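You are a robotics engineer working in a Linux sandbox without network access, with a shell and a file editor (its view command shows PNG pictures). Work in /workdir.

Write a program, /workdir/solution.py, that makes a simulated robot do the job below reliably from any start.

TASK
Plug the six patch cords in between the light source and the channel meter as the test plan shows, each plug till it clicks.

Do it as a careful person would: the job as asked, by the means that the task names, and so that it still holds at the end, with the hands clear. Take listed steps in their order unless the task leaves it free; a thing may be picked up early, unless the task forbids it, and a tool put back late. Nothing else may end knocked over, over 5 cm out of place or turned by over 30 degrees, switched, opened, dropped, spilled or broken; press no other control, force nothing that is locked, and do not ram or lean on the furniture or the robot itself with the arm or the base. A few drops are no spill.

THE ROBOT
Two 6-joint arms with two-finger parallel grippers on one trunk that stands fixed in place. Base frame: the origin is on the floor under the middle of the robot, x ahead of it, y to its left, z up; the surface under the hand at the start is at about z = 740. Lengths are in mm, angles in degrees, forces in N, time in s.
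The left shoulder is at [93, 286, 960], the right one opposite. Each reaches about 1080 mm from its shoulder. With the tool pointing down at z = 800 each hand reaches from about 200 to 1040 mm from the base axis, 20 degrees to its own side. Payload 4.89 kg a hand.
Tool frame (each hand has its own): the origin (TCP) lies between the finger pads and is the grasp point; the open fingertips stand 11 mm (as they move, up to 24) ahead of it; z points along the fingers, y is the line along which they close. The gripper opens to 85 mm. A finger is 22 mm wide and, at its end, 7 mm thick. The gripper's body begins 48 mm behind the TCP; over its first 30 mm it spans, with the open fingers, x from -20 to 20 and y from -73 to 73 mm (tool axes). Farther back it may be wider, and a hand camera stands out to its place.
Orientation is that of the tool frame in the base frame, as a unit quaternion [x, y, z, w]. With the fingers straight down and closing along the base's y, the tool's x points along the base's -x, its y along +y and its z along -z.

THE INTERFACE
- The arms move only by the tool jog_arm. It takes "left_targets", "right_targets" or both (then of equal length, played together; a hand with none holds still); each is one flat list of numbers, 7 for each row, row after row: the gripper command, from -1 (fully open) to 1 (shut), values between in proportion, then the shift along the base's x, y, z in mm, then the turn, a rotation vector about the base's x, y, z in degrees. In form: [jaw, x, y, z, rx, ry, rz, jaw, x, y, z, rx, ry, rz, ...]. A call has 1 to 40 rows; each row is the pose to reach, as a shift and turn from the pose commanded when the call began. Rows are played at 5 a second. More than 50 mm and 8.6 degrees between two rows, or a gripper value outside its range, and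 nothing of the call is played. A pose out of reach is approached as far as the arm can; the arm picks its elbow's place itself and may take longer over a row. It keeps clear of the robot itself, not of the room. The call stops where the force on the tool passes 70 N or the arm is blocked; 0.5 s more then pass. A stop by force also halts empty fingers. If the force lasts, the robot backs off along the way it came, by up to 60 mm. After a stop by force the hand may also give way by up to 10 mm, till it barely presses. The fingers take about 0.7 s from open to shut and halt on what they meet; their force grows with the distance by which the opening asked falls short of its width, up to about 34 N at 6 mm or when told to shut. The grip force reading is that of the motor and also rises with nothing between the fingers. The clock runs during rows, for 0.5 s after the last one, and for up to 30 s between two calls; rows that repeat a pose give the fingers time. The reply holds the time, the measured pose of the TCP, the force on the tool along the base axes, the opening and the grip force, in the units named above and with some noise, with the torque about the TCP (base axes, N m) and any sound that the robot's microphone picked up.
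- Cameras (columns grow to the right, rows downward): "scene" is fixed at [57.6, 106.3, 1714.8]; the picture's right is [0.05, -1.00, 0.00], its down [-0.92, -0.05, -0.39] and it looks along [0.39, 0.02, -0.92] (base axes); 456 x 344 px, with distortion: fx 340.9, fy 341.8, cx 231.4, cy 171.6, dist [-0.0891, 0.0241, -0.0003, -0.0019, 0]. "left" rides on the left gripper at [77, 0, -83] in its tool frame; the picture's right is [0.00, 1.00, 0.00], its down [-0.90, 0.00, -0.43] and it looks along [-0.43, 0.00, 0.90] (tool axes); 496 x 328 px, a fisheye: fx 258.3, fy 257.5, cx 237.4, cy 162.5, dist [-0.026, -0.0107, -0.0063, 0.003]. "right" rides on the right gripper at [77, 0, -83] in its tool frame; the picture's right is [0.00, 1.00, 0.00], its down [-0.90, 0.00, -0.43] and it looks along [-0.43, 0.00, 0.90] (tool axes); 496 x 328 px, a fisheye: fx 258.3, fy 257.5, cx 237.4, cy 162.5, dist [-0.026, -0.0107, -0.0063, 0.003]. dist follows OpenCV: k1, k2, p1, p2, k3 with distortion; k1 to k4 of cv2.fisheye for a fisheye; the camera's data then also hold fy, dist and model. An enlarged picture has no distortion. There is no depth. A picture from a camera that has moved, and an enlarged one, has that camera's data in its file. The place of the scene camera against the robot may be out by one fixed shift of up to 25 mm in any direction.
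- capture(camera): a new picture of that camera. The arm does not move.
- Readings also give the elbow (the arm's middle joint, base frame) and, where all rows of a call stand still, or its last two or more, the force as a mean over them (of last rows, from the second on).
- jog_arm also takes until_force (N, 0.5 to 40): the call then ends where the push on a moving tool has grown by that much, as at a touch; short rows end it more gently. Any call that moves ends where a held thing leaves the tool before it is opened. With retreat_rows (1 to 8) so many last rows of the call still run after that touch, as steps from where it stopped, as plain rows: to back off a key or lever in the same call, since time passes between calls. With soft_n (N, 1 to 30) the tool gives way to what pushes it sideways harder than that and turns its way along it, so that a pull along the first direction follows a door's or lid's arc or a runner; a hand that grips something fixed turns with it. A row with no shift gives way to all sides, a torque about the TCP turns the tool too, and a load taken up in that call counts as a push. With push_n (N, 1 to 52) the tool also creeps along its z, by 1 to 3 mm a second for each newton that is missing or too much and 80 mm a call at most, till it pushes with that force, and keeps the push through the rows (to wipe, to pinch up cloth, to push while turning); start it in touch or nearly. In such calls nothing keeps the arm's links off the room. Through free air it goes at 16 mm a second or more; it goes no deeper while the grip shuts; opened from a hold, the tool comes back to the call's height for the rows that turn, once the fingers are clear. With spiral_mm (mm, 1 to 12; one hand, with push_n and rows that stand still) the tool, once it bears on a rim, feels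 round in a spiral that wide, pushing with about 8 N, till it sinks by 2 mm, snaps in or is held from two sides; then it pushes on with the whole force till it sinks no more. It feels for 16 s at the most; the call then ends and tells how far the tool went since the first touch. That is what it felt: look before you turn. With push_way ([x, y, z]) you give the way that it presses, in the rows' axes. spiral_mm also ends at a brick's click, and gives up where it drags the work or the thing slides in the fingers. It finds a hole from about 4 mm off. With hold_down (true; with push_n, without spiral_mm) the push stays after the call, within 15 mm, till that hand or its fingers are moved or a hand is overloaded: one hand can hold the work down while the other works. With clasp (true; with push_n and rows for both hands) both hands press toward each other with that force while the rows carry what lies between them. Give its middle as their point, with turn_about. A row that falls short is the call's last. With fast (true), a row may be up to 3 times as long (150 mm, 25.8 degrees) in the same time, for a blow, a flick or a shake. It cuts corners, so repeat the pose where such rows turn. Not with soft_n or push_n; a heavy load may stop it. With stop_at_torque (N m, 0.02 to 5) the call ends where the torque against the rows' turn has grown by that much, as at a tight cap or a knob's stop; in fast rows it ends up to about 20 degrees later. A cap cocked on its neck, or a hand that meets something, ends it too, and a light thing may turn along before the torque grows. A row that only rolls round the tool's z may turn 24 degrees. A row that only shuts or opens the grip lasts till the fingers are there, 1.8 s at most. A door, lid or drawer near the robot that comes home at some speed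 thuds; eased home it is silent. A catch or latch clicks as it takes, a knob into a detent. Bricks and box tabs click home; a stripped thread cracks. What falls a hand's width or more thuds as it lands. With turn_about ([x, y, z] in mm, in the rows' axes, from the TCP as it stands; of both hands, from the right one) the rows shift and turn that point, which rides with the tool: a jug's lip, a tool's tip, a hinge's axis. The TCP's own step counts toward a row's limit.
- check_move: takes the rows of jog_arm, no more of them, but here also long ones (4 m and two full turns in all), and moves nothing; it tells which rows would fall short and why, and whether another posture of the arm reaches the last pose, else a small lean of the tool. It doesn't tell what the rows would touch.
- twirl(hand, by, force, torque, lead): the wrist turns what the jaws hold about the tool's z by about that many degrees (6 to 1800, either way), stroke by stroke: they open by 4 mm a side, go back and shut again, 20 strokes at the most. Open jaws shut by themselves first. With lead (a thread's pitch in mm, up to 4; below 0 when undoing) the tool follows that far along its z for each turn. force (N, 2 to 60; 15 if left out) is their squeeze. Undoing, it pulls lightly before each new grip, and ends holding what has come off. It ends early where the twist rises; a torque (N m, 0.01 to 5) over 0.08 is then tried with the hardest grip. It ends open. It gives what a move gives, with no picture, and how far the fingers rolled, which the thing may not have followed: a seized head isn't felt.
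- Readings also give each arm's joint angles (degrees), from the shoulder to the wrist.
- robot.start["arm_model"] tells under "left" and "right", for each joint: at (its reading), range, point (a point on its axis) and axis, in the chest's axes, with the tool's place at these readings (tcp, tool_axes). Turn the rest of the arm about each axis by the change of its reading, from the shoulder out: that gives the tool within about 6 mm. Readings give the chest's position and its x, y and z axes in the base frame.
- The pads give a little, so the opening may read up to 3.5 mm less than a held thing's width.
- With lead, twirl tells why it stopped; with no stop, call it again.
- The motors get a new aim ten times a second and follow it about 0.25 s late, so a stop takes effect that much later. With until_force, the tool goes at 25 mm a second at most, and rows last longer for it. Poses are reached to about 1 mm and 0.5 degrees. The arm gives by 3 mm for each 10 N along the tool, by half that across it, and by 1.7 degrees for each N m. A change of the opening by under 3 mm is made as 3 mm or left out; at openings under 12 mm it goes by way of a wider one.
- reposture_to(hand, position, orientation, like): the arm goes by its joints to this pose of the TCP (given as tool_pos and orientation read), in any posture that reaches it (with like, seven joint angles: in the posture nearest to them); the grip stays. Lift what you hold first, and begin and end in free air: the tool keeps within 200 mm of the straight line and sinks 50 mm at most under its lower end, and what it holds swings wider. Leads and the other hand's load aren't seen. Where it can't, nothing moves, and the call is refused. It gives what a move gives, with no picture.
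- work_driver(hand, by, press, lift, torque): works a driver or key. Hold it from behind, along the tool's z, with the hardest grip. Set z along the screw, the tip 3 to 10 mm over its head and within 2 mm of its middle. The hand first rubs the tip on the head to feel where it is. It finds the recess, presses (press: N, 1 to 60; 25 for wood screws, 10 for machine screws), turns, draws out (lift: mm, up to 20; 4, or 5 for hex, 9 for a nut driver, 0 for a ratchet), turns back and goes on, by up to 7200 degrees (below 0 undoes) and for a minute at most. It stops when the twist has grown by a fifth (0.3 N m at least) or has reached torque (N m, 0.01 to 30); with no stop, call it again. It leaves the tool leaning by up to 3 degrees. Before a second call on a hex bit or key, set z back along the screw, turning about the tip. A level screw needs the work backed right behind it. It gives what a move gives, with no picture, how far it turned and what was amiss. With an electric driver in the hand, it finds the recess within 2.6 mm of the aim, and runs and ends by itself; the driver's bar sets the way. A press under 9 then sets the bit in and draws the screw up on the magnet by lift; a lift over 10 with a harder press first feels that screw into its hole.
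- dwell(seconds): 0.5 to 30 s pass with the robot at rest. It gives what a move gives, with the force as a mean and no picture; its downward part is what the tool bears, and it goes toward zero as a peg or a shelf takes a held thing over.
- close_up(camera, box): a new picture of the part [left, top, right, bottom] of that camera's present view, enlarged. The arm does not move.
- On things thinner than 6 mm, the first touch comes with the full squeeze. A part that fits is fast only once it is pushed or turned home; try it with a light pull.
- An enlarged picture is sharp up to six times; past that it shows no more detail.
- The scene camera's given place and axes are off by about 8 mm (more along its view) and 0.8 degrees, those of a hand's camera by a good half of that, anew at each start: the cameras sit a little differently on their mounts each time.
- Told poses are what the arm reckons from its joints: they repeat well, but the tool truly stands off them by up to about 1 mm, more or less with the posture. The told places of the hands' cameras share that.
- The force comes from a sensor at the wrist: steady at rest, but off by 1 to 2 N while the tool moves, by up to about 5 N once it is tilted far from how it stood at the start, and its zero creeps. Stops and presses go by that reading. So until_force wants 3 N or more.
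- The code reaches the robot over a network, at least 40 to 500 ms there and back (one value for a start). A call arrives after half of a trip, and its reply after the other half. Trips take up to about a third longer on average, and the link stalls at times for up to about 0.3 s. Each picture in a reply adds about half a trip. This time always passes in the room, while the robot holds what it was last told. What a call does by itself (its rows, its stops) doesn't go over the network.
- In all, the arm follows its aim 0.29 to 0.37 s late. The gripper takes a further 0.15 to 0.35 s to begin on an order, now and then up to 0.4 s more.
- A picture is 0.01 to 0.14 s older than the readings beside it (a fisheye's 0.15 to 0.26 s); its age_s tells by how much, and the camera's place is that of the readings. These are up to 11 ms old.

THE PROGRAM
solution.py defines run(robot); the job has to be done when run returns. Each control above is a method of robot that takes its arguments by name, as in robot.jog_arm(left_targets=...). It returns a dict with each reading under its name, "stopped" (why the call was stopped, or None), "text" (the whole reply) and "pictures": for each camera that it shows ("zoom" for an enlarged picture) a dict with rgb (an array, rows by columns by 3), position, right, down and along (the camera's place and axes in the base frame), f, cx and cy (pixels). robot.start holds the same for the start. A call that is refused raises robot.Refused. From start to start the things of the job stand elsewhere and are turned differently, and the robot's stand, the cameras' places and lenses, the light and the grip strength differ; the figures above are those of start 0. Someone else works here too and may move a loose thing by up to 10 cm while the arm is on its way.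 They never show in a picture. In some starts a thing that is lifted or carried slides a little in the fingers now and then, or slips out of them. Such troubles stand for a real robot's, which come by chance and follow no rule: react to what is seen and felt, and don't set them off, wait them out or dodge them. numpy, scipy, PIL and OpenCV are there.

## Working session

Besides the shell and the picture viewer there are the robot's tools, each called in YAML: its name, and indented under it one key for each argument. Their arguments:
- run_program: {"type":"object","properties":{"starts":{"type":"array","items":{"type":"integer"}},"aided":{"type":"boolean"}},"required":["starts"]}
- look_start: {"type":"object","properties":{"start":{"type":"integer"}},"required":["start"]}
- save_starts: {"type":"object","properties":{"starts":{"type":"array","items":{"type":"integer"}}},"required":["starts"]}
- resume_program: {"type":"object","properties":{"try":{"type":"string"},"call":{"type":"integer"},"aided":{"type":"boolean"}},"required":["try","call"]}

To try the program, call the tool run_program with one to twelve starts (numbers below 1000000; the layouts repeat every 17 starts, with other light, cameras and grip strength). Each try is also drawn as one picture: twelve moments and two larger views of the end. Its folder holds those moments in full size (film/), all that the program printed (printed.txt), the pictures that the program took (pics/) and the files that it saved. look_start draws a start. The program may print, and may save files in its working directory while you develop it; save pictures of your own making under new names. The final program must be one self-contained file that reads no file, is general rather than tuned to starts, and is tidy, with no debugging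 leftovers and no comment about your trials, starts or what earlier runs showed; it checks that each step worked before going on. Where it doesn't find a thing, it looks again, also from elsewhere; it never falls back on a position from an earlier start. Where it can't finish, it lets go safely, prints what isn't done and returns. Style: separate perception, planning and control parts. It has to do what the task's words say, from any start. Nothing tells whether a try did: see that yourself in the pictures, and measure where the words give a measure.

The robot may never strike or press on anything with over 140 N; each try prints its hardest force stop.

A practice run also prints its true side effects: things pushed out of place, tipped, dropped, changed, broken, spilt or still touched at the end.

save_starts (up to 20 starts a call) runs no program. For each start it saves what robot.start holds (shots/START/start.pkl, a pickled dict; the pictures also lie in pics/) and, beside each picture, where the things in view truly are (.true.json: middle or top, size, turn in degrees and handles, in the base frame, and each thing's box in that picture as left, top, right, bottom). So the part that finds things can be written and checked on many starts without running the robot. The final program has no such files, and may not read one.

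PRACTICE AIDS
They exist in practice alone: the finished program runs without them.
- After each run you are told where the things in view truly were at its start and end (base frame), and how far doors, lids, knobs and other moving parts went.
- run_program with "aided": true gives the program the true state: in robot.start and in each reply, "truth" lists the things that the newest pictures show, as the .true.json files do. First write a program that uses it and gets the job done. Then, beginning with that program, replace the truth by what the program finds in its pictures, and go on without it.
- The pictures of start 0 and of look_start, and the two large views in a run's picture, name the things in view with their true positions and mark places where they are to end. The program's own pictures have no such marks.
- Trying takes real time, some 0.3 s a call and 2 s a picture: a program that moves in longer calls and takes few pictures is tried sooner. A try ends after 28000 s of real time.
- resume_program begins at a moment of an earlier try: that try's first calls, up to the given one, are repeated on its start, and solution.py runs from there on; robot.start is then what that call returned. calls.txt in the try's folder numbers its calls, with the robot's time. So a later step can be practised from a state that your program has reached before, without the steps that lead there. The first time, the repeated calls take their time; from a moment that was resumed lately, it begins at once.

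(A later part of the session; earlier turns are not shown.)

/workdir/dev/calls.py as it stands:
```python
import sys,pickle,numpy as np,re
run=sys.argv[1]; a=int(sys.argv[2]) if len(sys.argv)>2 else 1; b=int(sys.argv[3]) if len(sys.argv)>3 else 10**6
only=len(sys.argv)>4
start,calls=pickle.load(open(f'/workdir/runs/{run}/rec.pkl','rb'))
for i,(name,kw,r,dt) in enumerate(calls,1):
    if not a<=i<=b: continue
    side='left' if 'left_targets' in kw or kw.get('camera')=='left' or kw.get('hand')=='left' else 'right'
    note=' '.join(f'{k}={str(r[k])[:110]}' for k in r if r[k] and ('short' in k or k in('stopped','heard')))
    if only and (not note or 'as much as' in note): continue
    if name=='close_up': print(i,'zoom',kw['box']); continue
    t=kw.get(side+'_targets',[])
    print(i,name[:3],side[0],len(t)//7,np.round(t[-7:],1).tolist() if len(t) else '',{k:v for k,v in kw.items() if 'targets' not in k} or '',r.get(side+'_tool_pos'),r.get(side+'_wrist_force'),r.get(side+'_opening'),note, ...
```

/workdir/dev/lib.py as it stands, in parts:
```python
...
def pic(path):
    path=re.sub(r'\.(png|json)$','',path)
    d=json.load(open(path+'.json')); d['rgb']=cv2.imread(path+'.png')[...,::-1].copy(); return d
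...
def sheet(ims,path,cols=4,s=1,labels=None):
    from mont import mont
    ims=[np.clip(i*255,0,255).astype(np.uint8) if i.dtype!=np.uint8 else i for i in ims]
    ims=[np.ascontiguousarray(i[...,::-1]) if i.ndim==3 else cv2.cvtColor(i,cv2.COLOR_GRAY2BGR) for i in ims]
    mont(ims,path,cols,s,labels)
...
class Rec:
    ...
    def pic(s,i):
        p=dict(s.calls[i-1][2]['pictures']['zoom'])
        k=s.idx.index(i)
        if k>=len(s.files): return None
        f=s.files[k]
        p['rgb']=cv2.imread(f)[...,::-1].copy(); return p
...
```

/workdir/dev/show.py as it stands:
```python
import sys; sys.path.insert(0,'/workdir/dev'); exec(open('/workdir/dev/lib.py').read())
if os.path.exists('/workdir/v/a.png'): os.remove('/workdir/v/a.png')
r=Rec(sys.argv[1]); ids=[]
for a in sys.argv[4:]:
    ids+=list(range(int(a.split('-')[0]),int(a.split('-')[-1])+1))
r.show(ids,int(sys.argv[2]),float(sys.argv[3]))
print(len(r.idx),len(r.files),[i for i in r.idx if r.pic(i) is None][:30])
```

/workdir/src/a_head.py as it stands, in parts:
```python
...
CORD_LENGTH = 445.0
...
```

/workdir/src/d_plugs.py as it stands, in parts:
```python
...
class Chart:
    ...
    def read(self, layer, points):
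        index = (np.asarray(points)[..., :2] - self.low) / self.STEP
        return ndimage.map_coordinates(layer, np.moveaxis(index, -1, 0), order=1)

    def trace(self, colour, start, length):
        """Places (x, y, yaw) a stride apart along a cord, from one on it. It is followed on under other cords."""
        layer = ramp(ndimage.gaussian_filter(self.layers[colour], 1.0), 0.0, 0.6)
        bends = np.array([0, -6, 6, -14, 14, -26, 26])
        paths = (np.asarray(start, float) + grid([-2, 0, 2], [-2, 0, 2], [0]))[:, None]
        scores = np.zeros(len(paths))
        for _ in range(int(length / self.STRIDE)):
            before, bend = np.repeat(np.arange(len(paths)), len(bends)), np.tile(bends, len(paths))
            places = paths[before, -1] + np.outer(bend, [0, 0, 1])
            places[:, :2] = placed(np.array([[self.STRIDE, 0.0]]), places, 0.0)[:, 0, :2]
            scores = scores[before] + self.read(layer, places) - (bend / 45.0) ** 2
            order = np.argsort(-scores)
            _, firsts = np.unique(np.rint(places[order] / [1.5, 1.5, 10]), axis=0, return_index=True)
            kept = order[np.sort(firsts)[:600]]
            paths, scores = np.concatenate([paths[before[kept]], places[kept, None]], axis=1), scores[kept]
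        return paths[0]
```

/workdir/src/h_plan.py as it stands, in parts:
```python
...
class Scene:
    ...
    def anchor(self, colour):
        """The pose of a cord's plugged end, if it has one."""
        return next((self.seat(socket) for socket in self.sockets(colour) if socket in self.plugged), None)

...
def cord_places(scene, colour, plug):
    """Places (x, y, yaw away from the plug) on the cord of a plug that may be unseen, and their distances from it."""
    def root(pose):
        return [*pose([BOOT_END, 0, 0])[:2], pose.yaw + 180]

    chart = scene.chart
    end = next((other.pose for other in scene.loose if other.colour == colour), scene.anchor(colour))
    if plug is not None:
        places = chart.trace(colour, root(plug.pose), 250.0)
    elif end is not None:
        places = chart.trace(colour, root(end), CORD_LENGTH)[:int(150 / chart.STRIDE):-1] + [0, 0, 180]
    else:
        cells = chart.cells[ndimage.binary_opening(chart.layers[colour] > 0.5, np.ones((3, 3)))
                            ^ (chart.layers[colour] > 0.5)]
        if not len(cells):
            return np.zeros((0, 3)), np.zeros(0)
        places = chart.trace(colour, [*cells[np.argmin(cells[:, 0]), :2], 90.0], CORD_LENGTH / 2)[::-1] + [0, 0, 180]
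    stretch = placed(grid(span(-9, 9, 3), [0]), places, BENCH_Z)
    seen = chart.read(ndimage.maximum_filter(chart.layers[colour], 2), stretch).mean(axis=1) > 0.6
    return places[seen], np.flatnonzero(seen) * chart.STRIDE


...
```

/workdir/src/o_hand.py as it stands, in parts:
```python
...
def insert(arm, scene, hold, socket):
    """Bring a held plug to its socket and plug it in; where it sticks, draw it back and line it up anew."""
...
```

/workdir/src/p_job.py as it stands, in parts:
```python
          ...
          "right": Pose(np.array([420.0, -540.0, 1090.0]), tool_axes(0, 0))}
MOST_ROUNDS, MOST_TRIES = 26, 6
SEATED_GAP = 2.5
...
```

View /workdir/v/a.png

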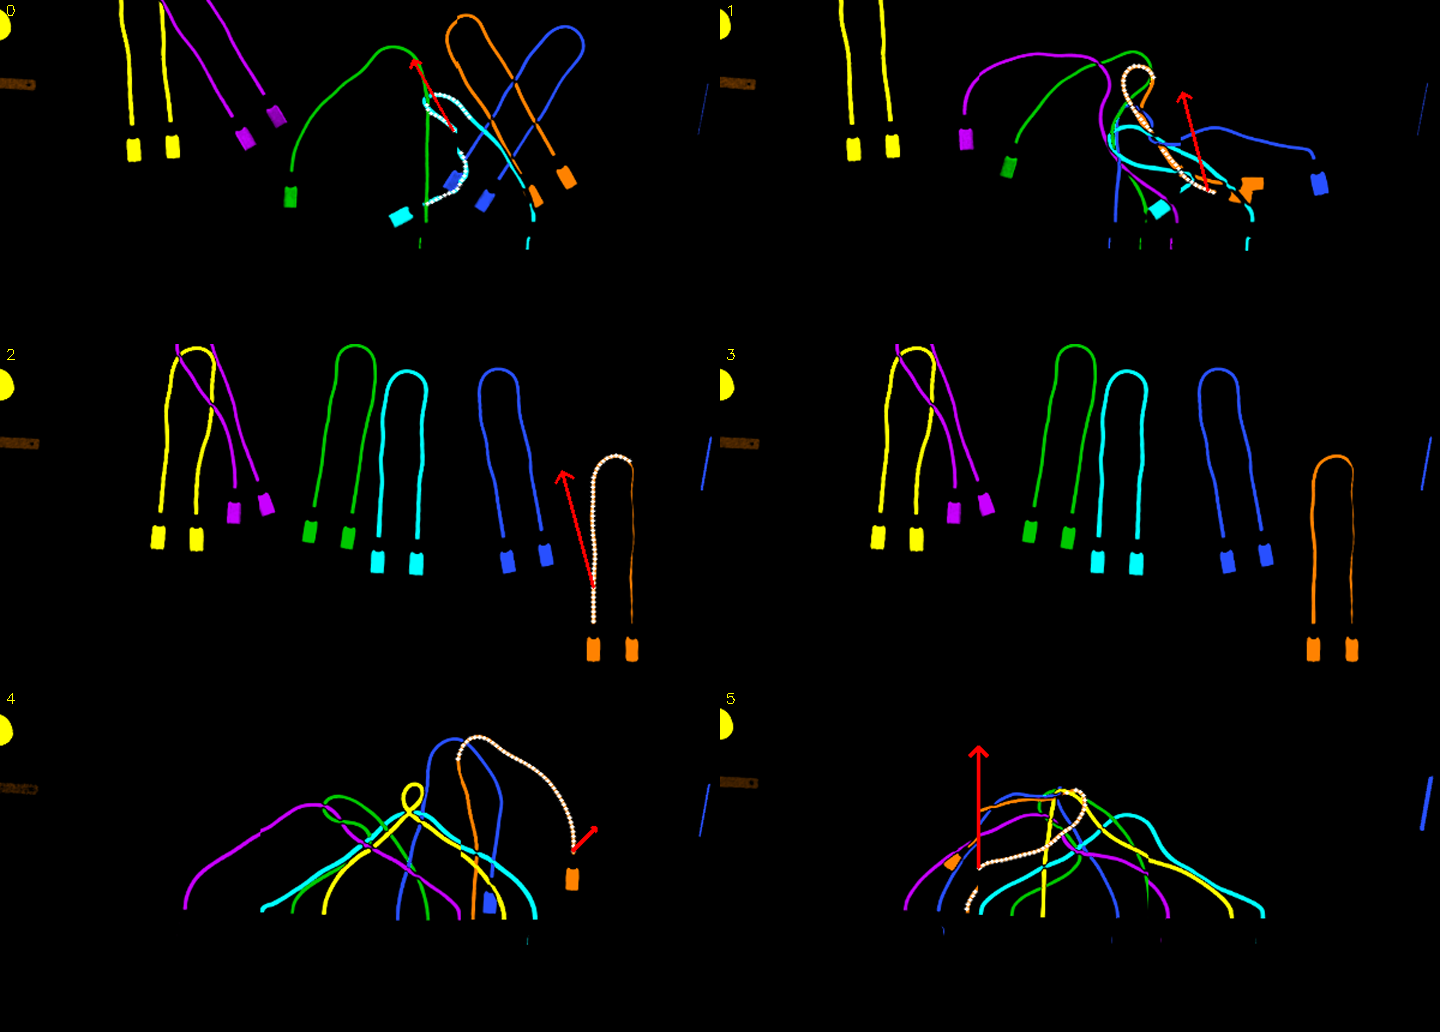

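```bash
cd /workdir && cat > dev/ed.py <<'E'
def sub(p,a,b):
    p='/workdir/src/'+p; s=open(p).read(); assert s.count(a)==1,(p,a,s.count(a)); open(p,'w').write(s.replace(a,b))
def cut(p,a,b,new):
    p='/workdir/src/'+p; s=open(p).read(); i=s.index(a); j=s.index(b,i) if b else len(s); open(p,'w').write(s[:i]+new+s[j:])
E
python3 - <<'E'
exec(open('/workdir/dev/ed.py').read())
cut('h_plan.py','    chart = scene.chart\n    end =','    stretch =','''    chart, anchor = scene.chart, scene.anchor(colour)
    if plug is not None:
        places = chart.trace(colour, root(plug.pose), 250.0)
    elif anchor is not None:
        places = chart.trace(colour, root(anchor), CORD_LENGTH)[:int(150 / chart.STRIDE):-1] + [0, 0, 180]
    else:
        places = chart.trace(colour, [*chart.bight(colour), 90.0], CORD_LENGTH / 2)[::-1] + [0, 0, 180]
''')
sub('d_plugs.py','    def trace(self','''    def bight(self, colour):
        """The hindmost point of the longest thin thing of a colour: where its cord turns back."""
        mask = self.layers[colour] > 0.5
        labels, count = ndimage.label(mask & ~ndimage.binary_opening(mask, np.ones((5, 5))), np.ones((3, 3)))
        longest = 1 + np.argmax(np.bincount(labels.ravel(), minlength=2)[1:])
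        return self.cells[labels == longest][0, :2] if count else self.low

    def trace(self''')
sub('p_job.py','MOST_ROUNDS, MOST_TRIES = 26, 6','MOST_ROUNDS, MOST_TRIES = 19, 6')
E
python3 dev/t14.py 013_start26,0,orange,nn 013_start26,0,blue,nn; python3 dev/t11.py 013_start13 013_start2 013_start11 | grep 013; dev/build.sh
```

```text
013_start26,0,orange,nn or1.00 or0.76 ye1.00 ye1.00 gr1.00 gr1.00 aq1.00 aq1.00 bl1.00 bl1.00 vi1.00 vi1.00
25 25 0.4s
013_start26,0,blue,nn or1.00 or0.76 ye1.00 ye1.00 gr1.00 gr1.00 aq1.00 aq1.00 bl1.00 bl1.00 vi1.00 vi1.00
37 37 0.5s
013_start13 aq60>A gr-32>E gr-80>2 bl122>F vi-101>D ye-230>1 vi-142>6 bl162>5 or219>C or260>4 ye-277>B aq16>3 6.3s
013_start2 or247>C aq70>A gr-23>E gr-70>2 ye-228>1 bl131>F aq26>3 vi-158>6 vi-113>D bl174>5 or291>4 ye-269>B 6.4s
013_start11 or218>C aq67>A bl115>F gr-25>E gr-71>2 ye-238>1 aq16>3 vi-174>6 vi-128>D bl155>5 or261>4 ye-286>B 6.8s
1748 solution.py
```

run_program:
  starts: [14,13,11,2,26,22,12,27]
  aided: true

```text
start 14: the program ran to its end; ended at 829 s after 453 calls; force stops 0; side effects: none; picture: runs/015_start14/film.png
truly, at the start (base frame, mm): orange patch cord middle [362.0, 250.0, 744.0]; orange plug middle [472.0, 334.0, 745.0], turned -69.0 degrees; orange plug middle [487.0, 292.0, 745.0], turned -81.0 degrees; blue patch cord middle [374.0, 245.0, 742.0]; blue plug middle [510.0, 235.0, 745.0], turned -102.0 degrees; blue plug middle [500.0, 189.0, 745.0], turned -103.0 degrees; teal patch cord middle [271.0, 157.0, 742.0]; teal plug middle [404.0, 192.0, 745.0], turned -85.0 degrees; teal plug middle [408.0, 144.0, 745.0], turned -85.0 degrees; green patch cord middle [313.0, 28.0, 742.0]; green plug middle [449.0, 52.0, 745.0], turned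 -90.0 degrees; green plug middle [449.0, 4.0, 745.0], turned -90.0 degrees; purple patch cord middle [343.0, -76.0, 742.0]; purple plug middle [478.0, -50.0, 745.0], turned -89.0 degrees; purple plug middle [479.0, -98.0, 745.0], turned -89.0 degrees; yellow patch cord middle [258.0, -106.0, 743.0]
truly, at the end (base frame, mm): orange patch cord middle [434.0, 67.0, 769.0]; orange plug middle [514.0, -94.0, 785.0], turned -91.0 degrees; orange plug middle [549.0, 212.0, 785.0], turned -91.0 degrees; blue patch cord middle [453.0, 19.0, 768.0]; blue plug middle [513.0, -129.0, 785.0], turned -92.0 degrees; blue plug middle [547.0, 104.0, 785.0], turned -92.0 degrees; teal patch cord middle [466.0, 96.0, 774.0]; teal plug middle [550.0, 284.0, 785.0], turned -90.0 degrees; teal plug middle [515.0, -57.0, 785.0], turned -92.0 degrees; green patch cord middle [406.0, 67.0, 755.0]; green plug middle [547.0, 140.0, 785.0], turned -91.0 degrees; green plug middle [516.0, -21.0, 785.0], turned -92.0 degrees; purple patch cord middle [445.0, 2.0, 762.0]; purple plug middle [548.0, 176.0, 785.0], turned -91.0 degrees; purple plug middle [512.0, -165.0, 785.0], turned -91.0 degrees; yellow patch cord middle [471.0, 83.0, 779.0]
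All six cords are plugged in as the test plan shows.
real 1453 s, in calls 1410 s

start 13: the program ran to its end; ended at 999 s after 556 calls; force stops 0; side effects: none; picture: runs/015_start13/film.png
truly, at the start (base frame, mm): orange patch cord middle [401.0, 277.0, 743.0]; orange plug middle [506.0, 366.0, 746.0], turned -60.0 degrees; orange plug middle [530.0, 324.0, 746.0], turned -60.0 degrees; blue patch cord middle [408.0, 319.0, 742.0]; blue plug middle [536.0, 267.0, 745.0], turned -122.0 degrees; blue plug middle [511.0, 227.0, 745.0], turned -121.0 degrees; teal patch cord middle [407.0, 101.0, 742.0]; teal plug middle [530.0, 165.0, 745.0], turned -72.0 degrees; teal plug middle [543.0, 119.0, 745.0], turned -77.0 degrees; green patch cord middle [395.0, 48.0, 742.0]; green plug middle [531.0, 71.0, 745.0], turned -87.0 degrees; green plug middle [532.0, 24.0, 745.0], turned -91.0 degrees; purple patch cord middle [329.0, -87.0, 743.0]; purple plug middle [433.0, 4.0, 745.0], turned -59.0 degrees; purple plug middle [457.0, -37.0, 745.0], turned -59.0 degrees; yellow patch cord middle [335.0, -163.0, 742.0]
truly, at the end (base frame, mm): orange patch cord middle [521.0, 109.0, 771.0]; orange plug middle [577.0, -76.0, 785.0], turned -82.0 degrees; orange plug middle [584.0, 258.0, 785.0], turned -90.0 degrees; blue patch cord middle [496.0, 8.0, 762.0]; blue plug middle [584.0, 150.0, 785.0], turned -90.0 degrees; blue plug middle [584.0, -113.0, 785.0], turned -79.0 degrees; teal patch cord middle [489.0, 193.0, 764.0]; teal plug middle [584.0, 330.0, 785.0], turned -89.0 degrees; teal plug middle [540.0, 134.0, 747.0], turned 68.0 degrees; green patch cord middle [463.0, 97.0, 751.0]; green plug middle [584.0, 186.0, 785.0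], turned -89.0 degrees; green plug middle [565.0, -6.0, 785.0], turned -80.0 degrees; purple patch cord middle [511.0, 30.0, 759.0]; purple plug middle [584.0, 222.0, 785.0], turned -89.0 degrees; purple plug middle [591.0, -147.0, 785.0], turned -80.0 degrees; yellow patch cord middle [472.0, 143.0, 766.0]
Not done: the aqua cord is not in socket 3 from the left on the right instrument; it was not got to.
real 2147 s, in calls 2075 s

start 11: the program ran to its end; ended at 799 s after 433 calls; force stops 0; side effects: none; picture: runs/015_start11/film.png
truly, at the start (base frame, mm): orange patch cord middle [436.0, 207.0, 742.0]; orange plug middle [569.0, 171.0, 745.0], turned -115.0 degrees; orange plug middle [548.0, 127.0, 745.0], turned -115.0 degrees; blue patch cord middle [449.0, -31.0, 745.0]; blue plug middle [547.0, 65.0, 745.0], turned -58.0 degrees; blue plug middle [576.0, 26.0, 745.0], turned -55.0 degrees; teal patch cord middle [412.0, -37.0, 744.0]; teal plug middle [547.0, -22.0, 745.0], turned -101.0 degrees; teal plug middle [546.0, -73.0, 745.0], turned -84.0 degrees; green patch cord middle [456.0, -96.0, 743.0]; green plug middle [592.0, -115.0, 745.0], turned -106.0 degrees; green plug middle [579.0, -161.0, 745.0], turned -107.0 degrees; purple patch cord middle [406.0, -204.0, 742.0]; purple plug middle [543.0, -218.0, 745.0], turned -106.0 degrees; purple plug middle [530.0, -264.0, 745.0], turned -106.0 degrees; yellow patch cord middle [424.0, -337.0, 742.0]
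truly, at the end (base frame, mm): orange patch cord middle [537.0, -96.0, 767.0]; orange plug middle [642.0, -248.0, 785.0], turned -85.0 degrees; orange plug middle [619.0, 64.0, 785.0], turned -88.0 degrees; blue patch cord middle [569.0, -142.0, 771.0]; blue plug middle [645.0, -284.0, 785.0], turned -86.0 degrees; blue plug middle [622.0, -44.0, 785.0], turned -89.0 degrees; teal patch cord middle [570.0, -54.0, 780.0]; teal plug middle [617.0, 136.0, 785.0], turned -87.0 degrees; teal plug middle [639.0, -212.0, 785.0], turned -86.0 degrees; green patch cord middle [558.0, -111.0, 767.0]; green plug middle [621.0, -8.0, 785.0], turned -87.0 degrees; green plug middle [637.0, -176.0, 785.0], turned -86.0 degrees; purple patch cord middle [554.0, -156.0, 762.0]; purple plug middle [620.0, 28.0, 785.0], turned -88.0 degrees; purple plug middle [648.0, -320.0, 785.0], turned -86.0 degrees; yellow patch cord middle [544.0, -30.0, 764.0]
All six cords are plugged in as the test plan shows.
real 1446 s, in calls 1402 s

start 2: the program ran to its end; ended at 806 s after 427 calls; force stops 0; side effects: none; picture: runs/015_start2/film.png
truly, at the start (base frame, mm): orange patch cord middle [325.0, 288.0, 742.0]; orange plug middle [458.0, 252.0, 745.0], turned -115.0 degrees; orange plug middle [437.0, 208.0, 745.0], turned -115.0 degrees; blue patch cord middle [314.0, 55.0, 742.0]; blue plug middle [427.0, 136.0, 745.0], turned -64.0 degrees; blue plug middle [445.0, 92.0, 745.0], turned -71.0 degrees; teal patch cord middle [291.0, 2.0, 743.0]; teal plug middle [420.0, 32.0, 745.0], turned -77.0 degrees; teal plug middle [432.0, -11.0, 745.0], turned -88.0 degrees; green patch cord middle [285.0, -102.0, 742.0]; green plug middle [421.0, -62.0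, 745.0], turned -82.0 degrees; green plug middle [418.0, -109.0, 745.0], turned -89.0 degrees; purple patch cord middle [267.0, -150.0, 742.0]; purple plug middle [401.0, -152.0, 745.0], turned -89.0 degrees; purple plug middle [398.0, -196.0, 745.0], turned -100.0 degrees; yellow patch cord middle [364.0, -270.0, 742.0]
truly, at the end (base frame, mm): orange patch cord middle [429.0, -43.0, 769.0]; orange plug middle [534.0, -198.0, 785.0], turned -90.0 degrees; orange plug middle [511.0, 115.0, 785.0], turned -91.0 degrees; blue patch cord middle [426.0, -112.0, 769.0]; blue plug middle [534.0, -233.0, 785.0], turned -91.0 degrees; blue plug middle [509.0, 8.0, 785.0], turned -90.0 degrees; teal patch cord middle [439.0, 9.0, 756.0]; teal plug middle [512.0, 187.0, 785.0], turned -91.0 degrees; teal plug middle [534.0, -162.0, 785.0], turned -91.0 degrees; green patch cord middle [411.0, -65.0, 763.0]; green plug middle [510.0, 43.0, 785.0], turned -91.0 degrees; green plug middle [534.0, -126.0, 785.0], turned -90.0 degrees; purple patch cord middle [427.0, -99.0, 773.0]; purple plug middle [510.0, 79.0, 785.0], turned -90.0 degrees; purple plug middle [534.0, -269.0, 785.0], turned -91.0 degrees; yellow patch cord middle [422.0, -6.0, 776.0]
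All six cords are plugged in as the test plan shows.
real 1272 s, in calls 1223 s

start 26: the program ran to its end; ended at 1013 s after 462 calls; force stops 0; side effects: none; picture: runs/015_start26/film.png
truly, at the start (base frame, mm): orange patch cord middle [463.0, 320.0, 742.0]; orange plug middle [599.0, 344.0, 745.0], turned -90.0 degrees; orange plug middle [598.0, 296.0, 745.0], turned -90.0 degrees; blue patch cord middle [353.0, 189.0, 742.0]; blue plug middle [482.0, 236.0, 745.0], turned -80.0 degrees; blue plug middle [491.0, 189.0, 745.0], turned -80.0 degrees; teal patch cord middle [356.0, 57.0, 742.0]; teal plug middle [493.0, 74.0, 745.0], turned -93.0 degrees; teal plug middle [491.0, 26.0, 745.0], turned -93.0 degrees; green patch cord middle [323.0, -12.0, 742.0]; green plug middle [461.0, -10.0, 745.0], turned -99.0 degrees; green plug middle [453.0, -58.0, 745.0], turned -99.0 degrees; purple patch cord middle [297.0, -172.0, 743.0]; purple plug middle [420.0, -114.0, 745.0], turned -70.0 degrees; purple plug middle [430.0, -154.0, 745.0], turned -93.0 degrees; yellow patch cord middle [326.0, -212.0, 742.0]
truly, at the end (base frame, mm): orange patch cord middle [441.0, 10.0, 765.0]; orange plug middle [520.0, -146.0, 785.0], turned -97.0 degrees; orange plug middle [530.0, 158.0, 785.0], turned -88.0 degrees; blue patch cord middle [420.0, -49.0, 760.0]; blue plug middle [516.0, -182.0, 785.0], turned -97.0 degrees; blue plug middle [533.0, 50.0, 785.0], turned -88.0 degrees; teal patch cord middle [440.0, 46.0, 761.0]; teal plug middle [529.0, 231.0, 785.0], turned -88.0 degrees; teal plug middle [524.0, -111.0, 785.0], turned -96.0 degrees; green patch cord middle [414.0, -21.0, 755.0]; green plug middle [532.0, 86.0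, 785.0], turned -88.0 degrees; green plug middle [528.0, -75.0, 785.0], turned -96.0 degrees; purple patch cord middle [432.0, -32.0, 760.0]; purple plug middle [531.0, 122.0, 785.0], turned -88.0 degrees; purple plug middle [512.0, -218.0, 785.0], turned -97.0 degrees; yellow patch cord middle [419.0, 50.0, 767.0]
All six cords are plugged in as the test plan shows.
real 1546 s, in calls 1490 s

start 22: the program ran to its end; ended at 1073 s after 508 calls; force stops 0; side effects: none; picture: runs/015_start22/film.png
truly, at the start (base frame, mm): orange patch cord middle [361.0, 307.0, 742.0]; orange plug middle [498.0, 322.0, 745.0], turned -94.0 degrees; orange plug middle [495.0, 274.0, 745.0], turned -94.0 degrees; blue patch cord middle [380.0, 217.0, 742.0]; blue plug middle [517.0, 231.0, 745.0], turned -94.0 degrees; blue plug middle [514.0, 183.0, 745.0], turned -94.0 degrees; teal patch cord middle [368.0, 115.0, 742.0]; teal plug middle [506.0, 121.0, 745.0], turned -98.0 degrees; teal plug middle [499.0, 73.0, 745.0], turned -98.0 degrees; green patch cord middle [371.0, -13.0, 742.0]; green plug middle [506.0, 17.0, 745.0], turned -88.0 degrees; green plug middle [508.0, -31.0, 745.0], turned -88.0 degrees; purple patch cord middle [383.0, -96.0, 742.0]; purple plug middle [517.0, -67.0, 745.0], turned -88.0 degrees; purple plug middle [519.0, -115.0, 745.0], turned -88.0 degrees; yellow patch cord middle [361.0, -173.0, 742.0]
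truly, at the end (base frame, mm): orange patch cord middle [441.0, 99.0, 770.0]; orange plug middle [549.0, -42.0, 785.0], turned -121.0 degrees; orange plug middle [550.0, 215.0, 785.0], turned -89.0 degrees; blue patch cord middle [431.0, 47.0, 763.0]; blue plug middle [531.0, -73.0, 785.0], turned -120.0 degrees; blue plug middle [552.0, 107.0, 785.0], turned -88.0 degrees; teal patch cord middle [373.0, 222.0, 749.0]; teal plug middle [548.0, 287.0, 785.0], turned -89.0 degrees; teal plug middle [404.0, 89.0, 745.0], turned -101.0 degrees; green patch cord middle [442.0, 85.0, 759.0]; green plug middle [551.0, 143.0, 785.0], turned -89.0 degrees; green plug middle [586.0, 20.0, 785.0], turned -120.0 degrees; purple patch cord middle [431.0, 77.0, 769.0]; purple plug middle [549.0, 179.0, 785.0], turned -87.0 degrees; purple plug middle [513.0, -103.0, 786.0], turned -123.0 degrees; yellow patch cord middle [467.0, 129.0, 766.0]
Not done: the aqua cord is not in socket 3 from the left on the right instrument; the plug can be taken neither by its body nor by its cord.
real 1687 s, in calls 1630 s

start 12: the program ran to its end; ended at 776 s after 434 calls; force stops 0; side effects: none; picture: runs/015_start12/film.png
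truly, at the start (base frame, mm): orange patch cord middle [446.0, 254.0, 742.0]; orange plug middle [581.0, 282.0, 745.0], turned -88.0 degrees; orange plug middle [582.0, 234.0, 745.0], turned -88.0 degrees; blue patch cord middle [399.0, 92.0, 743.0]; blue plug middle [518.0, 165.0, 745.0], turned -68.0 degrees; blue plug middle [533.0, 120.0, 745.0], turned -71.0 degrees; teal patch cord middle [450.0, 53.0, 742.0]; teal plug middle [587.0, 71.0, 745.0], turned -92.0 degrees; teal plug middle [585.0, 23.0, 745.0], turned -93.0 degrees; green patch cord middle [386.0, -6.0, 743.0]; green plug middle [516.0, -11.0, 745.0], turned -97.0 degrees; green plug middle [516.0, -57.0, 745.0], turned -123.0 degrees; purple patch cord middle [424.0, -53.0, 743.0]; purple plug middle [542.0, -99.0, 745.0], turned -105.0 degrees; purple plug middle [534.0, -144.0, 745.0], turned -119.0 degrees; yellow patch cord middle [385.0, -224.0, 742.0]
truly, at the end (base frame, mm): orange patch cord middle [538.0, 9.0, 769.0]; orange plug middle [628.0, -147.0, 785.0], turned -93.0 degrees; orange plug middle [634.0, 158.0, 785.0], turned -89.0 degrees; blue patch cord middle [518.0, -46.0, 763.0]; blue plug middle [626.0, -183.0, 785.0], turned -93.0 degrees; blue plug middle [634.0, 50.0, 785.0], turned -90.0 degrees; teal patch cord middle [543.0, 60.0, 764.0]; teal plug middle [634.0, 230.0, 785.0], turned -90.0 degrees; teal plug middle [630.0, -110.0, 785.0], turned -93.0 degrees; green patch cord middle [539.0, -4.0, 774.0]; green plug middle [634.0, 86.0, 785.0], turned -90.0 degrees; green plug middle [631.0, -74.0, 785.0], turned -93.0 degrees; purple patch cord middle [537.0, -48.0, 765.0]; purple plug middle [634.0, 122.0, 785.0], turned -89.0 degrees; purple plug middle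 [625.0, -218.0, 785.0], turned -93.0 degrees; yellow patch cord middle [541.0, 41.0, 775.0]
All six cords are plugged in as the test plan shows.
real 1332 s, in calls 1287 s

start 27: the program ran to its end; ended at 862 s after 479 calls; force stops 0; side effects: none; picture: runs/015_start27/film.png
truly, at the start (base frame, mm): orange patch cord middle [476.0, 302.0, 742.0]; orange plug middle [607.0, 344.0, 745.0], turned -82.0 degrees; orange plug middle [614.0, 297.0, 745.0], turned -82.0 degrees; blue patch cord middle [369.0, 231.0, 742.0]; blue plug middle [507.0, 233.0, 745.0], turned -99.0 degrees; blue plug middle [499.0, 186.0, 745.0], turned -99.0 degrees; teal patch cord middle [384.0, 31.0, 742.0]; teal plug middle [502.0, 102.0, 745.0], turned -70.0 degrees; teal plug middle [519.0, 57.0, 745.0], turned -68.0 degrees; green patch cord middle [276.0, -20.0, 742.0]; green plug middle [414.0, -21.0, 746.0], turned -97.0 degrees; green plug middle [405.0, -67.0, 745.0], turned -101.0 degrees; purple patch cord middle [293.0, -136.0, 743.0]; purple plug middle [432.0, -113.0, 745.0], turned -86.0 degrees; purple plug middle [424.0, -159.0, 745.0], turned -98.0 degrees; yellow patch cord middle [306.0, -193.0, 742.0]
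truly, at the end (base frame, mm): orange patch cord middle [459.0, 20.0, 771.0]; orange plug middle [523.0, -144.0, 785.0], turned -100.0 degrees; orange plug middle [550.0, 158.0, 785.0], turned -90.0 degrees; blue patch cord middle [462.0, -12.0, 770.0]; blue plug middle [517.0, -179.0, 785.0], turned -101.0 degrees; blue plug middle [550.0, 50.0, 785.0], turned -90.0 degrees; teal patch cord middle [465.0, 56.0, 763.0]; teal plug middle [550.0, 230.0, 785.0], turned -90.0 degrees; teal plug middle [529.0, -109.0, 785.0], turned -99.0 degrees; green patch cord middle [431.0, 37.0, 757.0]; green plug middle [535.0, -73.0, 785.0], turned -99.0 degrees; green plug middle [550.0, 86.0, 785.0], turned -90.0 degrees; purple patch cord middle [434.0, -37.0, 763.0]; purple plug middle [550.0, 122.0, 785.0], turned -90.0 degrees; purple plug middle [511.0, -215.0, 785.0], turned -100.0 degrees; yellow patch cord middle [453.0, 78.0, 774.0]
All six cords are plugged in as the test plan shows.
real 1497 s, in calls 1446 s
```

```bash
cd /workdir && python3 dev/brief.py 015_start22 015_start13 015_start27 015_start26 | sed -E 's/ @[0-9]+//; s/\| [0-9.]+\/-?[0-9]+Ns? /| /g' | cut -c1-200; grep -h " panel " runs/015_start22/log.txt | awk '{print $1,$3,$4,$5,$7}' | paste -sd';'
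```

```text
## 015_start22

  38 aquA t1(506,120,-8) | -0.6/18N*
  69 greE t1(506,16,2) | -0.5/17N*
  99 gre2 t1(507,-32,2) | -0.7/15N*
 129 bluF t1(513,182,-4) | -0.7/16N*
 159 yel1 t1(498,-155,-2) | -1.1/13N*
 194 vio6 t1(519,-115,2) | -0.7/16N*
 224 blu5 t1(517,231,-5) | -0.6/16N*
 255 vioD t1(517,-67,2) route4 back30 | -0.3/15N*
 291 yelB t1(498,-200,-33) | 0.1/15N*
 322 oraC t1(495,274,-4) route5 back53 | -1.0/17N*
 359 ora4 t1(498,322,-4) | -1.0/16N*
 390 aqu3 t1(499,72,-10) route4 back54 !the cord holds back LAY
 420 aqu3 t2(447,83,-9) route4 back54 back30 back30 !a cord lies across the
 450 aqu3 t3 !can be taken neither b
 456 aqu3 t4 !can be taken neither b
 462 aqu3 t5 !can be taken neither b
 468 aqu3 t6 !can be taken neither b
478 inspect 0 {0: -1.4, 1: -0.3, 2: -0.4, 3: 0.9, 4: -0.2, 5: -0.3} !an instrument is not w
492 inspect 0 {0: -0.2, 1: -0.4, 2: -0.5, 3: 0.8, 4: -1.9, 5: -0.2} !an instrument is not w
## 015_start13

  38 aquA t1(530,163,17 z7 p1 r-2 s0.7) | -0.5/16N*
  71 greE t1(529,69,1 z7 p0 r-6 s0.7) | -1.0/16N*
 100 aqu3 t1 DRAG
 116 aqu3 t2 DRAG
 132 aqu3 t3 DRAG
 148 gre2 t1(531,22,-3) | -1.6/14N*
 180 blu5 t1(510,225,-33 z8 p0 r-1 s0.9) route5 | -1.9/14N*
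 213 vioD t1(432,2,31 z7 p1 r3 s0.9) | -1.7/14N*
 245 yel1 t1(468,-128,4) | -0.3/17N*
 277 vio6 t1(460,-35,2) | -1.4/15N*
 310 bluF t1(539,267,-24) | -1.6/14N*
 341 ora4 t1(511,275,90 z9 p5 r4 s0.6) route4 back54 back30 back30 !the cord holds back LAY
 375 ora4 t2(514,87,28 z12 p-6 r30 s0.7) route4 back51 | -1.9/13N*
 410 yelB t1(473,-176,-15) | -1.4/15N*
 441 oraC t1(540,-17,131 z7 p7 r94 s0.6) route4 short10 !the fingers do not get
 464 oraC t2(533,-19,104 z11 p3 r69 s0.5) route4 closed10.80 LAY !the cord holds back LAY
 495 oraC t3 DRAG
 513 oraC t4(455,-135,-1) | -0.6/15N*
 544 aqu3 t4 DRAG
## 015_start27

  38 oraC t1 DRAG
  55 aquA t1(502,102,20 z7 p1 r3 s0.9) | -0.8/17N*
  85 aqu3 t1(519,56,24 z7 p1 r2 s0.8) | -0.8/17N*
 115 greE t1(406,-70,-16) back12 | 3.7/1Ns -0.8/24N*
 147 bluF t1(500,185,-9) | -1.2/14N*
 177 oraC t2(465,284,3) | -1.3/14N*
 205 vioD t1(433,-114,4) | -1.1/15N*
 235 vio6 t1(426,-158,-23) | -0.8/16N*
 266 ora4 t1(612,345,-170 z18 p4 r76 s0.3) closed0.00 !the fingers missed the
 286 blu5 t1(508,233,-9) route4 back37 | -0.8/15N*
 320 ora4 t2 DRAG
 336 ora4 t3(472,269,13) | -1.2/14N*
 367 yel1 t1(437,-235,-25) | 0.1/18N*
 398 yelB t1(415,-278,-29) | -0.4/18N*
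 429 gre2 t1(450,-50,-99) route4 back54 | -0.5/15N*
469 inspect 0 {0: 0.1, 1: -0.4, 2: -0.5, 3: -0.6, 4: -1.8, 5: -0.3}
478 inspect 1 {0: -0.1, 1: -1.8, 2: 0.1, 3: -0.1, 4: -0.1, 5: -0.2}
## 015_start26

  38 oraC t1 DRAG
  55 vioD t1(419,-114,20) | -0.5/15N*
  85 aqu3 t1(490,26,-3) | -1.1/16N*
 115 oraC t2(453,267,11) | -0.8/15N*
 143 bluF t1(490,189,10) | -1.5/14N*
 173 ora4 t1(599,338,-151 z9 p12 r90 s0.3) route4 LAY
 201 ora4 t2(453,300,110 z12 p17 r1 s0.7) | -0.8/16N*
 232 gre2 t1(453,-57,-9) | -0.4/17N*
 263 yel1 t1(462,-200,0) | -0.9/17N*
 295 vio6 t1(433,-152,-31) | -0.7/16N*
 325 blu5 t1(482,236,10) | -0.8/15N*
 356 aquA t1(493,74,-6) | -0.2/17N*
 387 greE t1(461,-10,-10) | -1.3/13N*
 419 yelB t1(459,-248,-5) | -0.7/17N*
452 inspect 0 {0: -0.2, 1: -0.4, 2: -0.2, 3: -0.3, 4: -1.9, 5: -0.2}
461 inspect 1 {0: -0.3, 1: -0.1, 2: -0.0, 3: -0.3, 4: -0.2, 5: -0.4}
52 0 [0.08 -0.23 -0.03;82 0 [-0.13 -0.07 0.01;112 1 [0.00 -0.60 -0.16;142 0 [-0.09 -0.16 0.05;173 1 [0.09 0.71 0.17;207 1 [-0.04 -0.00 0.03;238 1 [-0.00 0.06 -0.01;274 0 [0.17 0.37 0.01;305 0 [0.33 -0.43 0.02;342 0 [-0.42 -0.61 -0.09;373 1 [-0.21 -0.29 -0.14;472 0 [-35.83 1.82 0.12;483 1 [-44.02 32.56 -24.50;486 0 [-0.08 -0.19 -0.01;497 1 [-52.57 3.75 -24.83;507 1 [-5.08 31.90 -1.51
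```

```bash
cd /workdir && grep " cal " runs/015_start22/log.txt; grep -E "^ *(39[0-9]|4[0-4][0-9]) " runs/015_start22/log.txt | grep -v costs | cut -c1-170; python3 dev/calls.py 015_start22 396 444 | grep -v zoom | sed -E "s/stopped=stopped in row ([0-9]+).*(changed by as much|passed)[^s]*/STOP\1 /; s/'until_force'/uf/" | cut -c1-150
```

```text
  17 cal left [0.21 -2.16 -4.02] [-0.02 0.03 0.37] [601.83 195.80 785.00] 1.00 1.00
  30 cal right [-2.08 1.31 3.23] [0.14 -0.09 0.26] [605.52 -73.80 785.00] -5.21 1.00
 390 overview aq0.85/1.0(498,73,-10)
 390 ===== aqua (1, 2) try 1
 393 above [498.68 72.62 745.50] [-12.00 0.00 0.00] 0.92
 395 behind [499.18 72.16 745.50] [-10.31 0.00 0.00] 0.71 True
 396 route 4 [([-3.0, 27.0, 10.0], 0.0)] grip [169.69 15.00 -180.00] 22.00
 403 down [0.22 0.42 -0.04] [-0.46 0.02 0.34] False
 404 closed 13.50
 406 free 54.10 0.00
 406 gripped [1.20 -0.10 0.00] 0.73 err [0.48 -0.07 -0.55] [-0.00 3.11 -0.00]
 407 carried 13.50 [2.20 0.40 -1.80]  stopped in row 10 (left hand): the force on the tool changed by as much as was asked; the commanded pose now lies on the row's line,
 407 SETBACK the cord holds the plug back
 409 lay [453.54 190.74 745.50] [0.00 0.00 0.00]
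 410 carried 13.50 [4.80 1.80 -2.80]  stopped in row 3 (left hand): the force on the tool changed by as much as was asked; the commanded pose now lies on the row's line, 
 420 overview aq0.98/1.0(449,82,-8)
 420 ===== aqua (1, 2) try 2
 423 above [449.16 81.84 745.50] [-10.00 0.00 0.00] 1.00
 425 behind [447.37 82.75 745.50] [-9.32 0.00 0.00] 0.74 True
 426 route 4 [([9.0, -3.0, 10.0], 0.0)] grip [170.68 15.00 180.00] 22.00
 433 down [-0.06 -0.27 -0.14] [-0.07 0.31 0.39] False
 434 closed 13.50
 436 free 54.10 0.13
 438 free 30.00 0.14
 440 free 30.00 0.14
 440 SETBACK a cord lies across the plug
396 che l 5 [0.5, 92.0, -127.8, -20.8, -0.2, -0.2, 4.7]  None None None  1s
397 jog l 3 [1.0, 0.0, 0.0, 0.0, 0.0, 0.0, 0.0]  [493.5, 73.5, 827.2] [-0.3, 0.6, -0.1] 0.0  1s
398 jog l 4 [1.0, 2.1, 26.8, 1.2, -0.2, -0.2, -0.3] {uf: 7.0} [495.2, 100.7, 828.2] [-0.6, 0.4, -0.5] 0.0  1s
399 jog l 7 [1.0, 0.0, 0.0, -50.0, -0.0, 0.0, 0.0] {uf: 7.0} [496.0, 100.4, 778.0] [-0.3, 0.0, 0.2] 0.0  2s
400 jog l 4 [1.0, -1.9, -27.1, 0.0, 0.0, 0.0, 0.0] {uf: 7.0} [493.9, 73.6, 778.0] [0.1, 0.2, -0.1] 0.0  8s
401 jog l 3 [0.5, 0.0, 0.0, 0.0, 0.0, 0.0, 0.0]  [493.8, 73.5, 778.0] [-0.1, 0.7, -0.4] 21.9  11s
402 jog l 1 [0.5, 0.0, 0.0, 0.0, -0.0, 0.0, 0.0] {uf: 7.0} [493.8, 73.5, 778.0] [0.1, 0.1, -0.2] 21.9  6s
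403 jog l 6 [0.5, 0.0, 0.0, -11.5, 0.0, 0.0, -0.0] {uf: 5.0} [493.8, 73.6, 766.7] [-0.6, -0.2, 0.3] 21.9  14s
404 jog l 3 [1.0, 0.0, 0.0, 0.0, 0.0, 0.0, 0.0]  [493.8, 73.6, 766.7] [-0.7, -0.3, 0.2] 13.5  12s
405 jog l 9 [1.0, -53.2, 9.7, 5.0, 0.0, 0.0, 0.0] {uf: 7.0} [440.7, 83.5, 772.1] [2.6, 0.2, 0.1] 13.5  23s
407 jog l 28 [1.0, 120.3, -134.7, 89.9, 0.3, 2.1, 4.9] {uf: 7.0} [442.6, 83.5, 857.0] [2.2, 0.4, -1.8] 13.5 STOP10 s was asked; the commanded pose now
408 jog l 1 [1.0, 0.0, 0.0, 0.0, 0.0, 0.0, 0.0] {uf: 20.0} [442.5, 83.6, 856.9] [2.2, 0.3, -1.8] 13.5  6s
409 che l 2 [1.0, 7.7, 108.0, -89.9, 0.2, 2.1, 10.2]  None None None  3s
410 jog l 22 [1.0, 7.7, 108.0, -69.9, 0.2, 2.1, 10.2] {uf: 7.0} [444.8, 84.1, 866.9] [4.8, 1.8, -2.8] 13.5 STOP3 s was asked; the commanded pose now l
411 jog l 34 [1.0, 0.0, 0.0, -100.4, 0.0, 0.0, 0.0] {uf: 4.0} [441.5, 83.6, 766.7] [0.0, -0.1, 0.1] 13.5  46s
412 jog l 3 [0.5, 0.0, 0.0, 0.0, 0.0, 0.0, 0.0]  [441.5, 83.6, 766.8] [-0.1, -0.2, 0.1] 22.4  11s
413 jog l 4 [0.5, -5.3, 1.0, 25.0, 0.0, 0.0, 0.0] {uf: 10.0} [436.6, 84.6, 792.3] [0.1, 0.0, -0.1] 22.4  12s
414 jog l 2 [0.5, 0.0, 0.0, 45.0, 0.0, 0.0, 0.0]  [437.8, 85.0, 837.3] [3.1, 0.7, -1.2] 22.4  8s
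415 jog l 12 [-1.0, 76.1, 225.8, 327.1, 2.1, 21.1, 10.1]  [512.2, 310.3, 1164.2] [-0.2, -0.5, -0.6] 85.3  10s
417 jog l 7 [-1.0, 3.4, -249.4, -0.6, 0.2, -0.3, -0.1]  [515.3, 60.5, 1163.7] [-0.8, 0.5, -0.9] 85.3  2s
419 jog l 7 [-1.0, 0.3, -249.6, -0.1, -0.0, -0.1, -0.1]  [516.2, -188.6, 1163.7] [-0.6, 0.0, 0.1] 85.3  1s
421 che l 5 [-1.0, 69.2, 134.3, -357.5, -1.2, -20.5, -5.0]  None None None  1s
422 jog l 10 [0.5, -20.5, 270.6, -273.1, -0.2, 0.0, 0.4]  [495.8, 82.2, 890.8] [-0.6, -0.4, 0.0] 21.9  2s
424 jog l 6 [0.5, -52.3, 0.4, -64.1, -1.4, -20.4, -8.0]  [443.5, 82.4, 826.1] [-0.5, 0.5, 0.4] 21.9  1s
426 che l 5 [0.5, 141.9, -136.7, -19.9, 0.1, 0.1, 2.6]  None None None  0s
427 jog l 3 [1.0, 0.0, 0.0, 0.0, 0.0, 0.0, 0.0]  [443.6, 82.4, 826.2] [-0.4, 0.6, 0.3] 0.0  1s
428 jog l 1 [1.0, 6.7, -3.1, 2.1, 0.1, 0.1, -1.4] {uf: 7.0} [450.1, 79.9, 828.0] [-0.8, 0.6, -0.5] 0.0  1s
429 jog l 7 [1.0, 0.0, 0.0, -50.0, 0.0, 0.0, -0.0] {uf: 7.0} [450.1, 79.4, 778.4] [0.2, 0.2, 0.0] 0.0  2s
430 jog l 2 [1.0, -8.4, 4.4, 0.0, 0.0, 0.0, 0.0] {uf: 7.0} [441.7, 83.7, 778.5] [0.3, 0.0, -0.2] 0.0  3s
431 jog l 3 [0.5, 0.0, 0.0, 0.0, 0.0, 0.0, 0.0]  [441.8, 83.7, 778.5] [0.4, -0.2, -0.2] 21.9  8s
432 jog l 1 [0.5, 0.0, 0.0, 0.0, 0.0, 0.0, 0.0] {uf: 7.0} [441.7, 83.7, 778.5] [0.0, -0.2, -0.1] 21.9  4s
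433 jog l 6 [0.5, 0.0, 0.0, -11.5, -0.0, -0.0, 0.0] {uf: 5.0} [441.7, 83.4, 766.6] [-0.3, 0.5, 0.5] 21.9  8s
434 jog l 3 [1.0, 0.0, 0.0, 0.0, 0.0, 0.0, 0.0]  [441.7, 83.4, 766.7] [0.2, 0.4, 0.4] 13.5  8s
435 jog l 9 [1.0, -53.4, 8.8, 5.0, 0.0, 0.0, 0.0] {uf: 7.0} [397.6, 91.4, 772.6] [4.2, -0.3, -0.2] 13.5 STOP9 s was asked; the commanded pose now li 1
437 jog l 6 [1.0, -29.6, 4.9, 0.0, 0.0, 0.0, 0.0] {uf: 7.0} [396.6, 91.6, 774.0] [5.3, -0.8, 0.9] 13.5 STOP3 s was asked; the commanded pose now li 10
439 jog l 6 [1.0, -29.6, 4.9, 0.0, 0.0, 0.0, 0.0] {uf: 7.0} [395.7, 91.0, 774.1] [6.3, -0.3, 0.1] 13.5 STOP3 s was asked; the commanded pose now li 10
441 jog l 2 [1.0, 0.0, 0.0, -5.4, 0.0, 0.0, 0.0] {uf: 4.0} [396.0, 91.1, 768.1] [8.2, -0.6, 1.1] 13.5  8s
442 jog l 3 [0.5, 0.0, 0.0, 0.0, 0.0, 0.0, 0.0]  [398.7, 90.0, 769.0] [2.9, -1.1, 0.2] 21.6  19s
443 jog l 4 [0.5, -5.1, 0.8, 25.0, 0.0, 0.0, 0.0] {uf: 10.0} [395.4, 90.6, 788.4] [7.2, -1.3, 0.3] 21.6 STOP4 s was asked; the commanded pose now li 1
444 jog l 2 [0.5, 0.0, 0.0, 45.0, 0.0, 0.0, 0.0]  [397.5, 90.8, 832.0] [14.3, -2.7, -4.9] 21.6  7s
```

```bash
cd /workdir && python3 dev/show.py 015_start22 4 0.62 388 393 404 418 423 436 438 448
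```

```text
164 164 []
```

View /workdir/v/a.png

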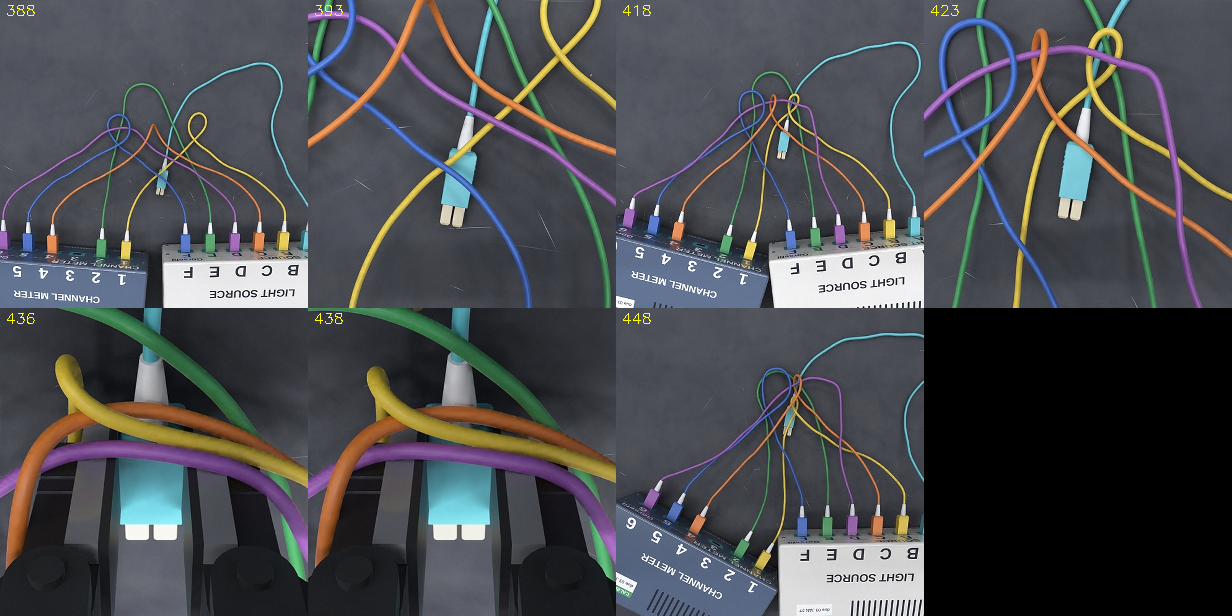

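```bash
cd /workdir && grep -E "drag|pinched" runs/015_start13/log.txt | cut -c1-140; grep -E "overview|above" runs/015_start27/log.txt | grep -E "^ *(266|269|286) " | cut -c1-200; python3 - <<'E'
import sys; sys.path.insert(0,'/workdir/dev'); exec(open('/workdir/dev/lib.py').read())
a=Rec('015_start13'); b=Rec('015_start27'); c=Rec('015_start26')
def near(r,i): return min(r.idx,key=lambda j:abs(j-i))
L=[(a,98),(a,114),(a,130),(a,146),(a,339),(a,344),(a,373),(a,542),(b,266),(b,269),(b,271),(c,176)]
sheet([r.pic(near(r,i))['rgb'] for r,i in L],'/workdir/v/a.png',4,0.72,[str(near(r,i)) for r,i in L])
E
```

```text
 101 drag left [527.12 193.14 764.35] [120.00 10.00 180.00] [-96.59 25.88 0.00]
 105 pinched 2.40 [-0.12 -0.54 2.95] [0.11 -0.32 0.61]
 117 drag left [466.60 231.88 762.80] [176.00 0.00 180.00] [-106.07 -106.07 0.00]
 121 pinched 0.00 [1.00 -0.48 3.90] [0.17 -0.27 -0.30]
 133 drag left [432.98 231.97 762.80] [-144.00 0.00 -180.00] [-96.59 -25.88 0.00]
 137 pinched 1.10 [0.62 -0.17 1.40] [-0.10 -0.25 0.30]
 498 drag right [461.25 -107.49 762.80] [176.00 0.00 180.00] [-42.43 -42.43 0.00]
 502 pinched 0.00 [-0.35 -0.41 4.80] [-1.79 0.41 2.09]
 546 drag left [511.58 145.31 762.80] [168.00 0.00 -180.00] [-88.39 88.39 0.00]
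 550 pinched 4.00 [0.12 0.09 7.30] [-0.67 0.89 2.10]
 266 overview or0.68/0.0(613,340,8) ye1.00/0.0(436,-238,-26) ye1.00/0.0(413,-280,-30) gr1.00/1.0(449,-51,-100) bl0.94/1.0(507,231,-10)
 286 overview or0.72/0.0(612,345,-158) ye1.00/0.0(435,-235,-24) ye1.00/0.0(413,-278,-28) gr0.99/1.0(448,-50,-98) bl0.93/1.0(507,232,-8)
```

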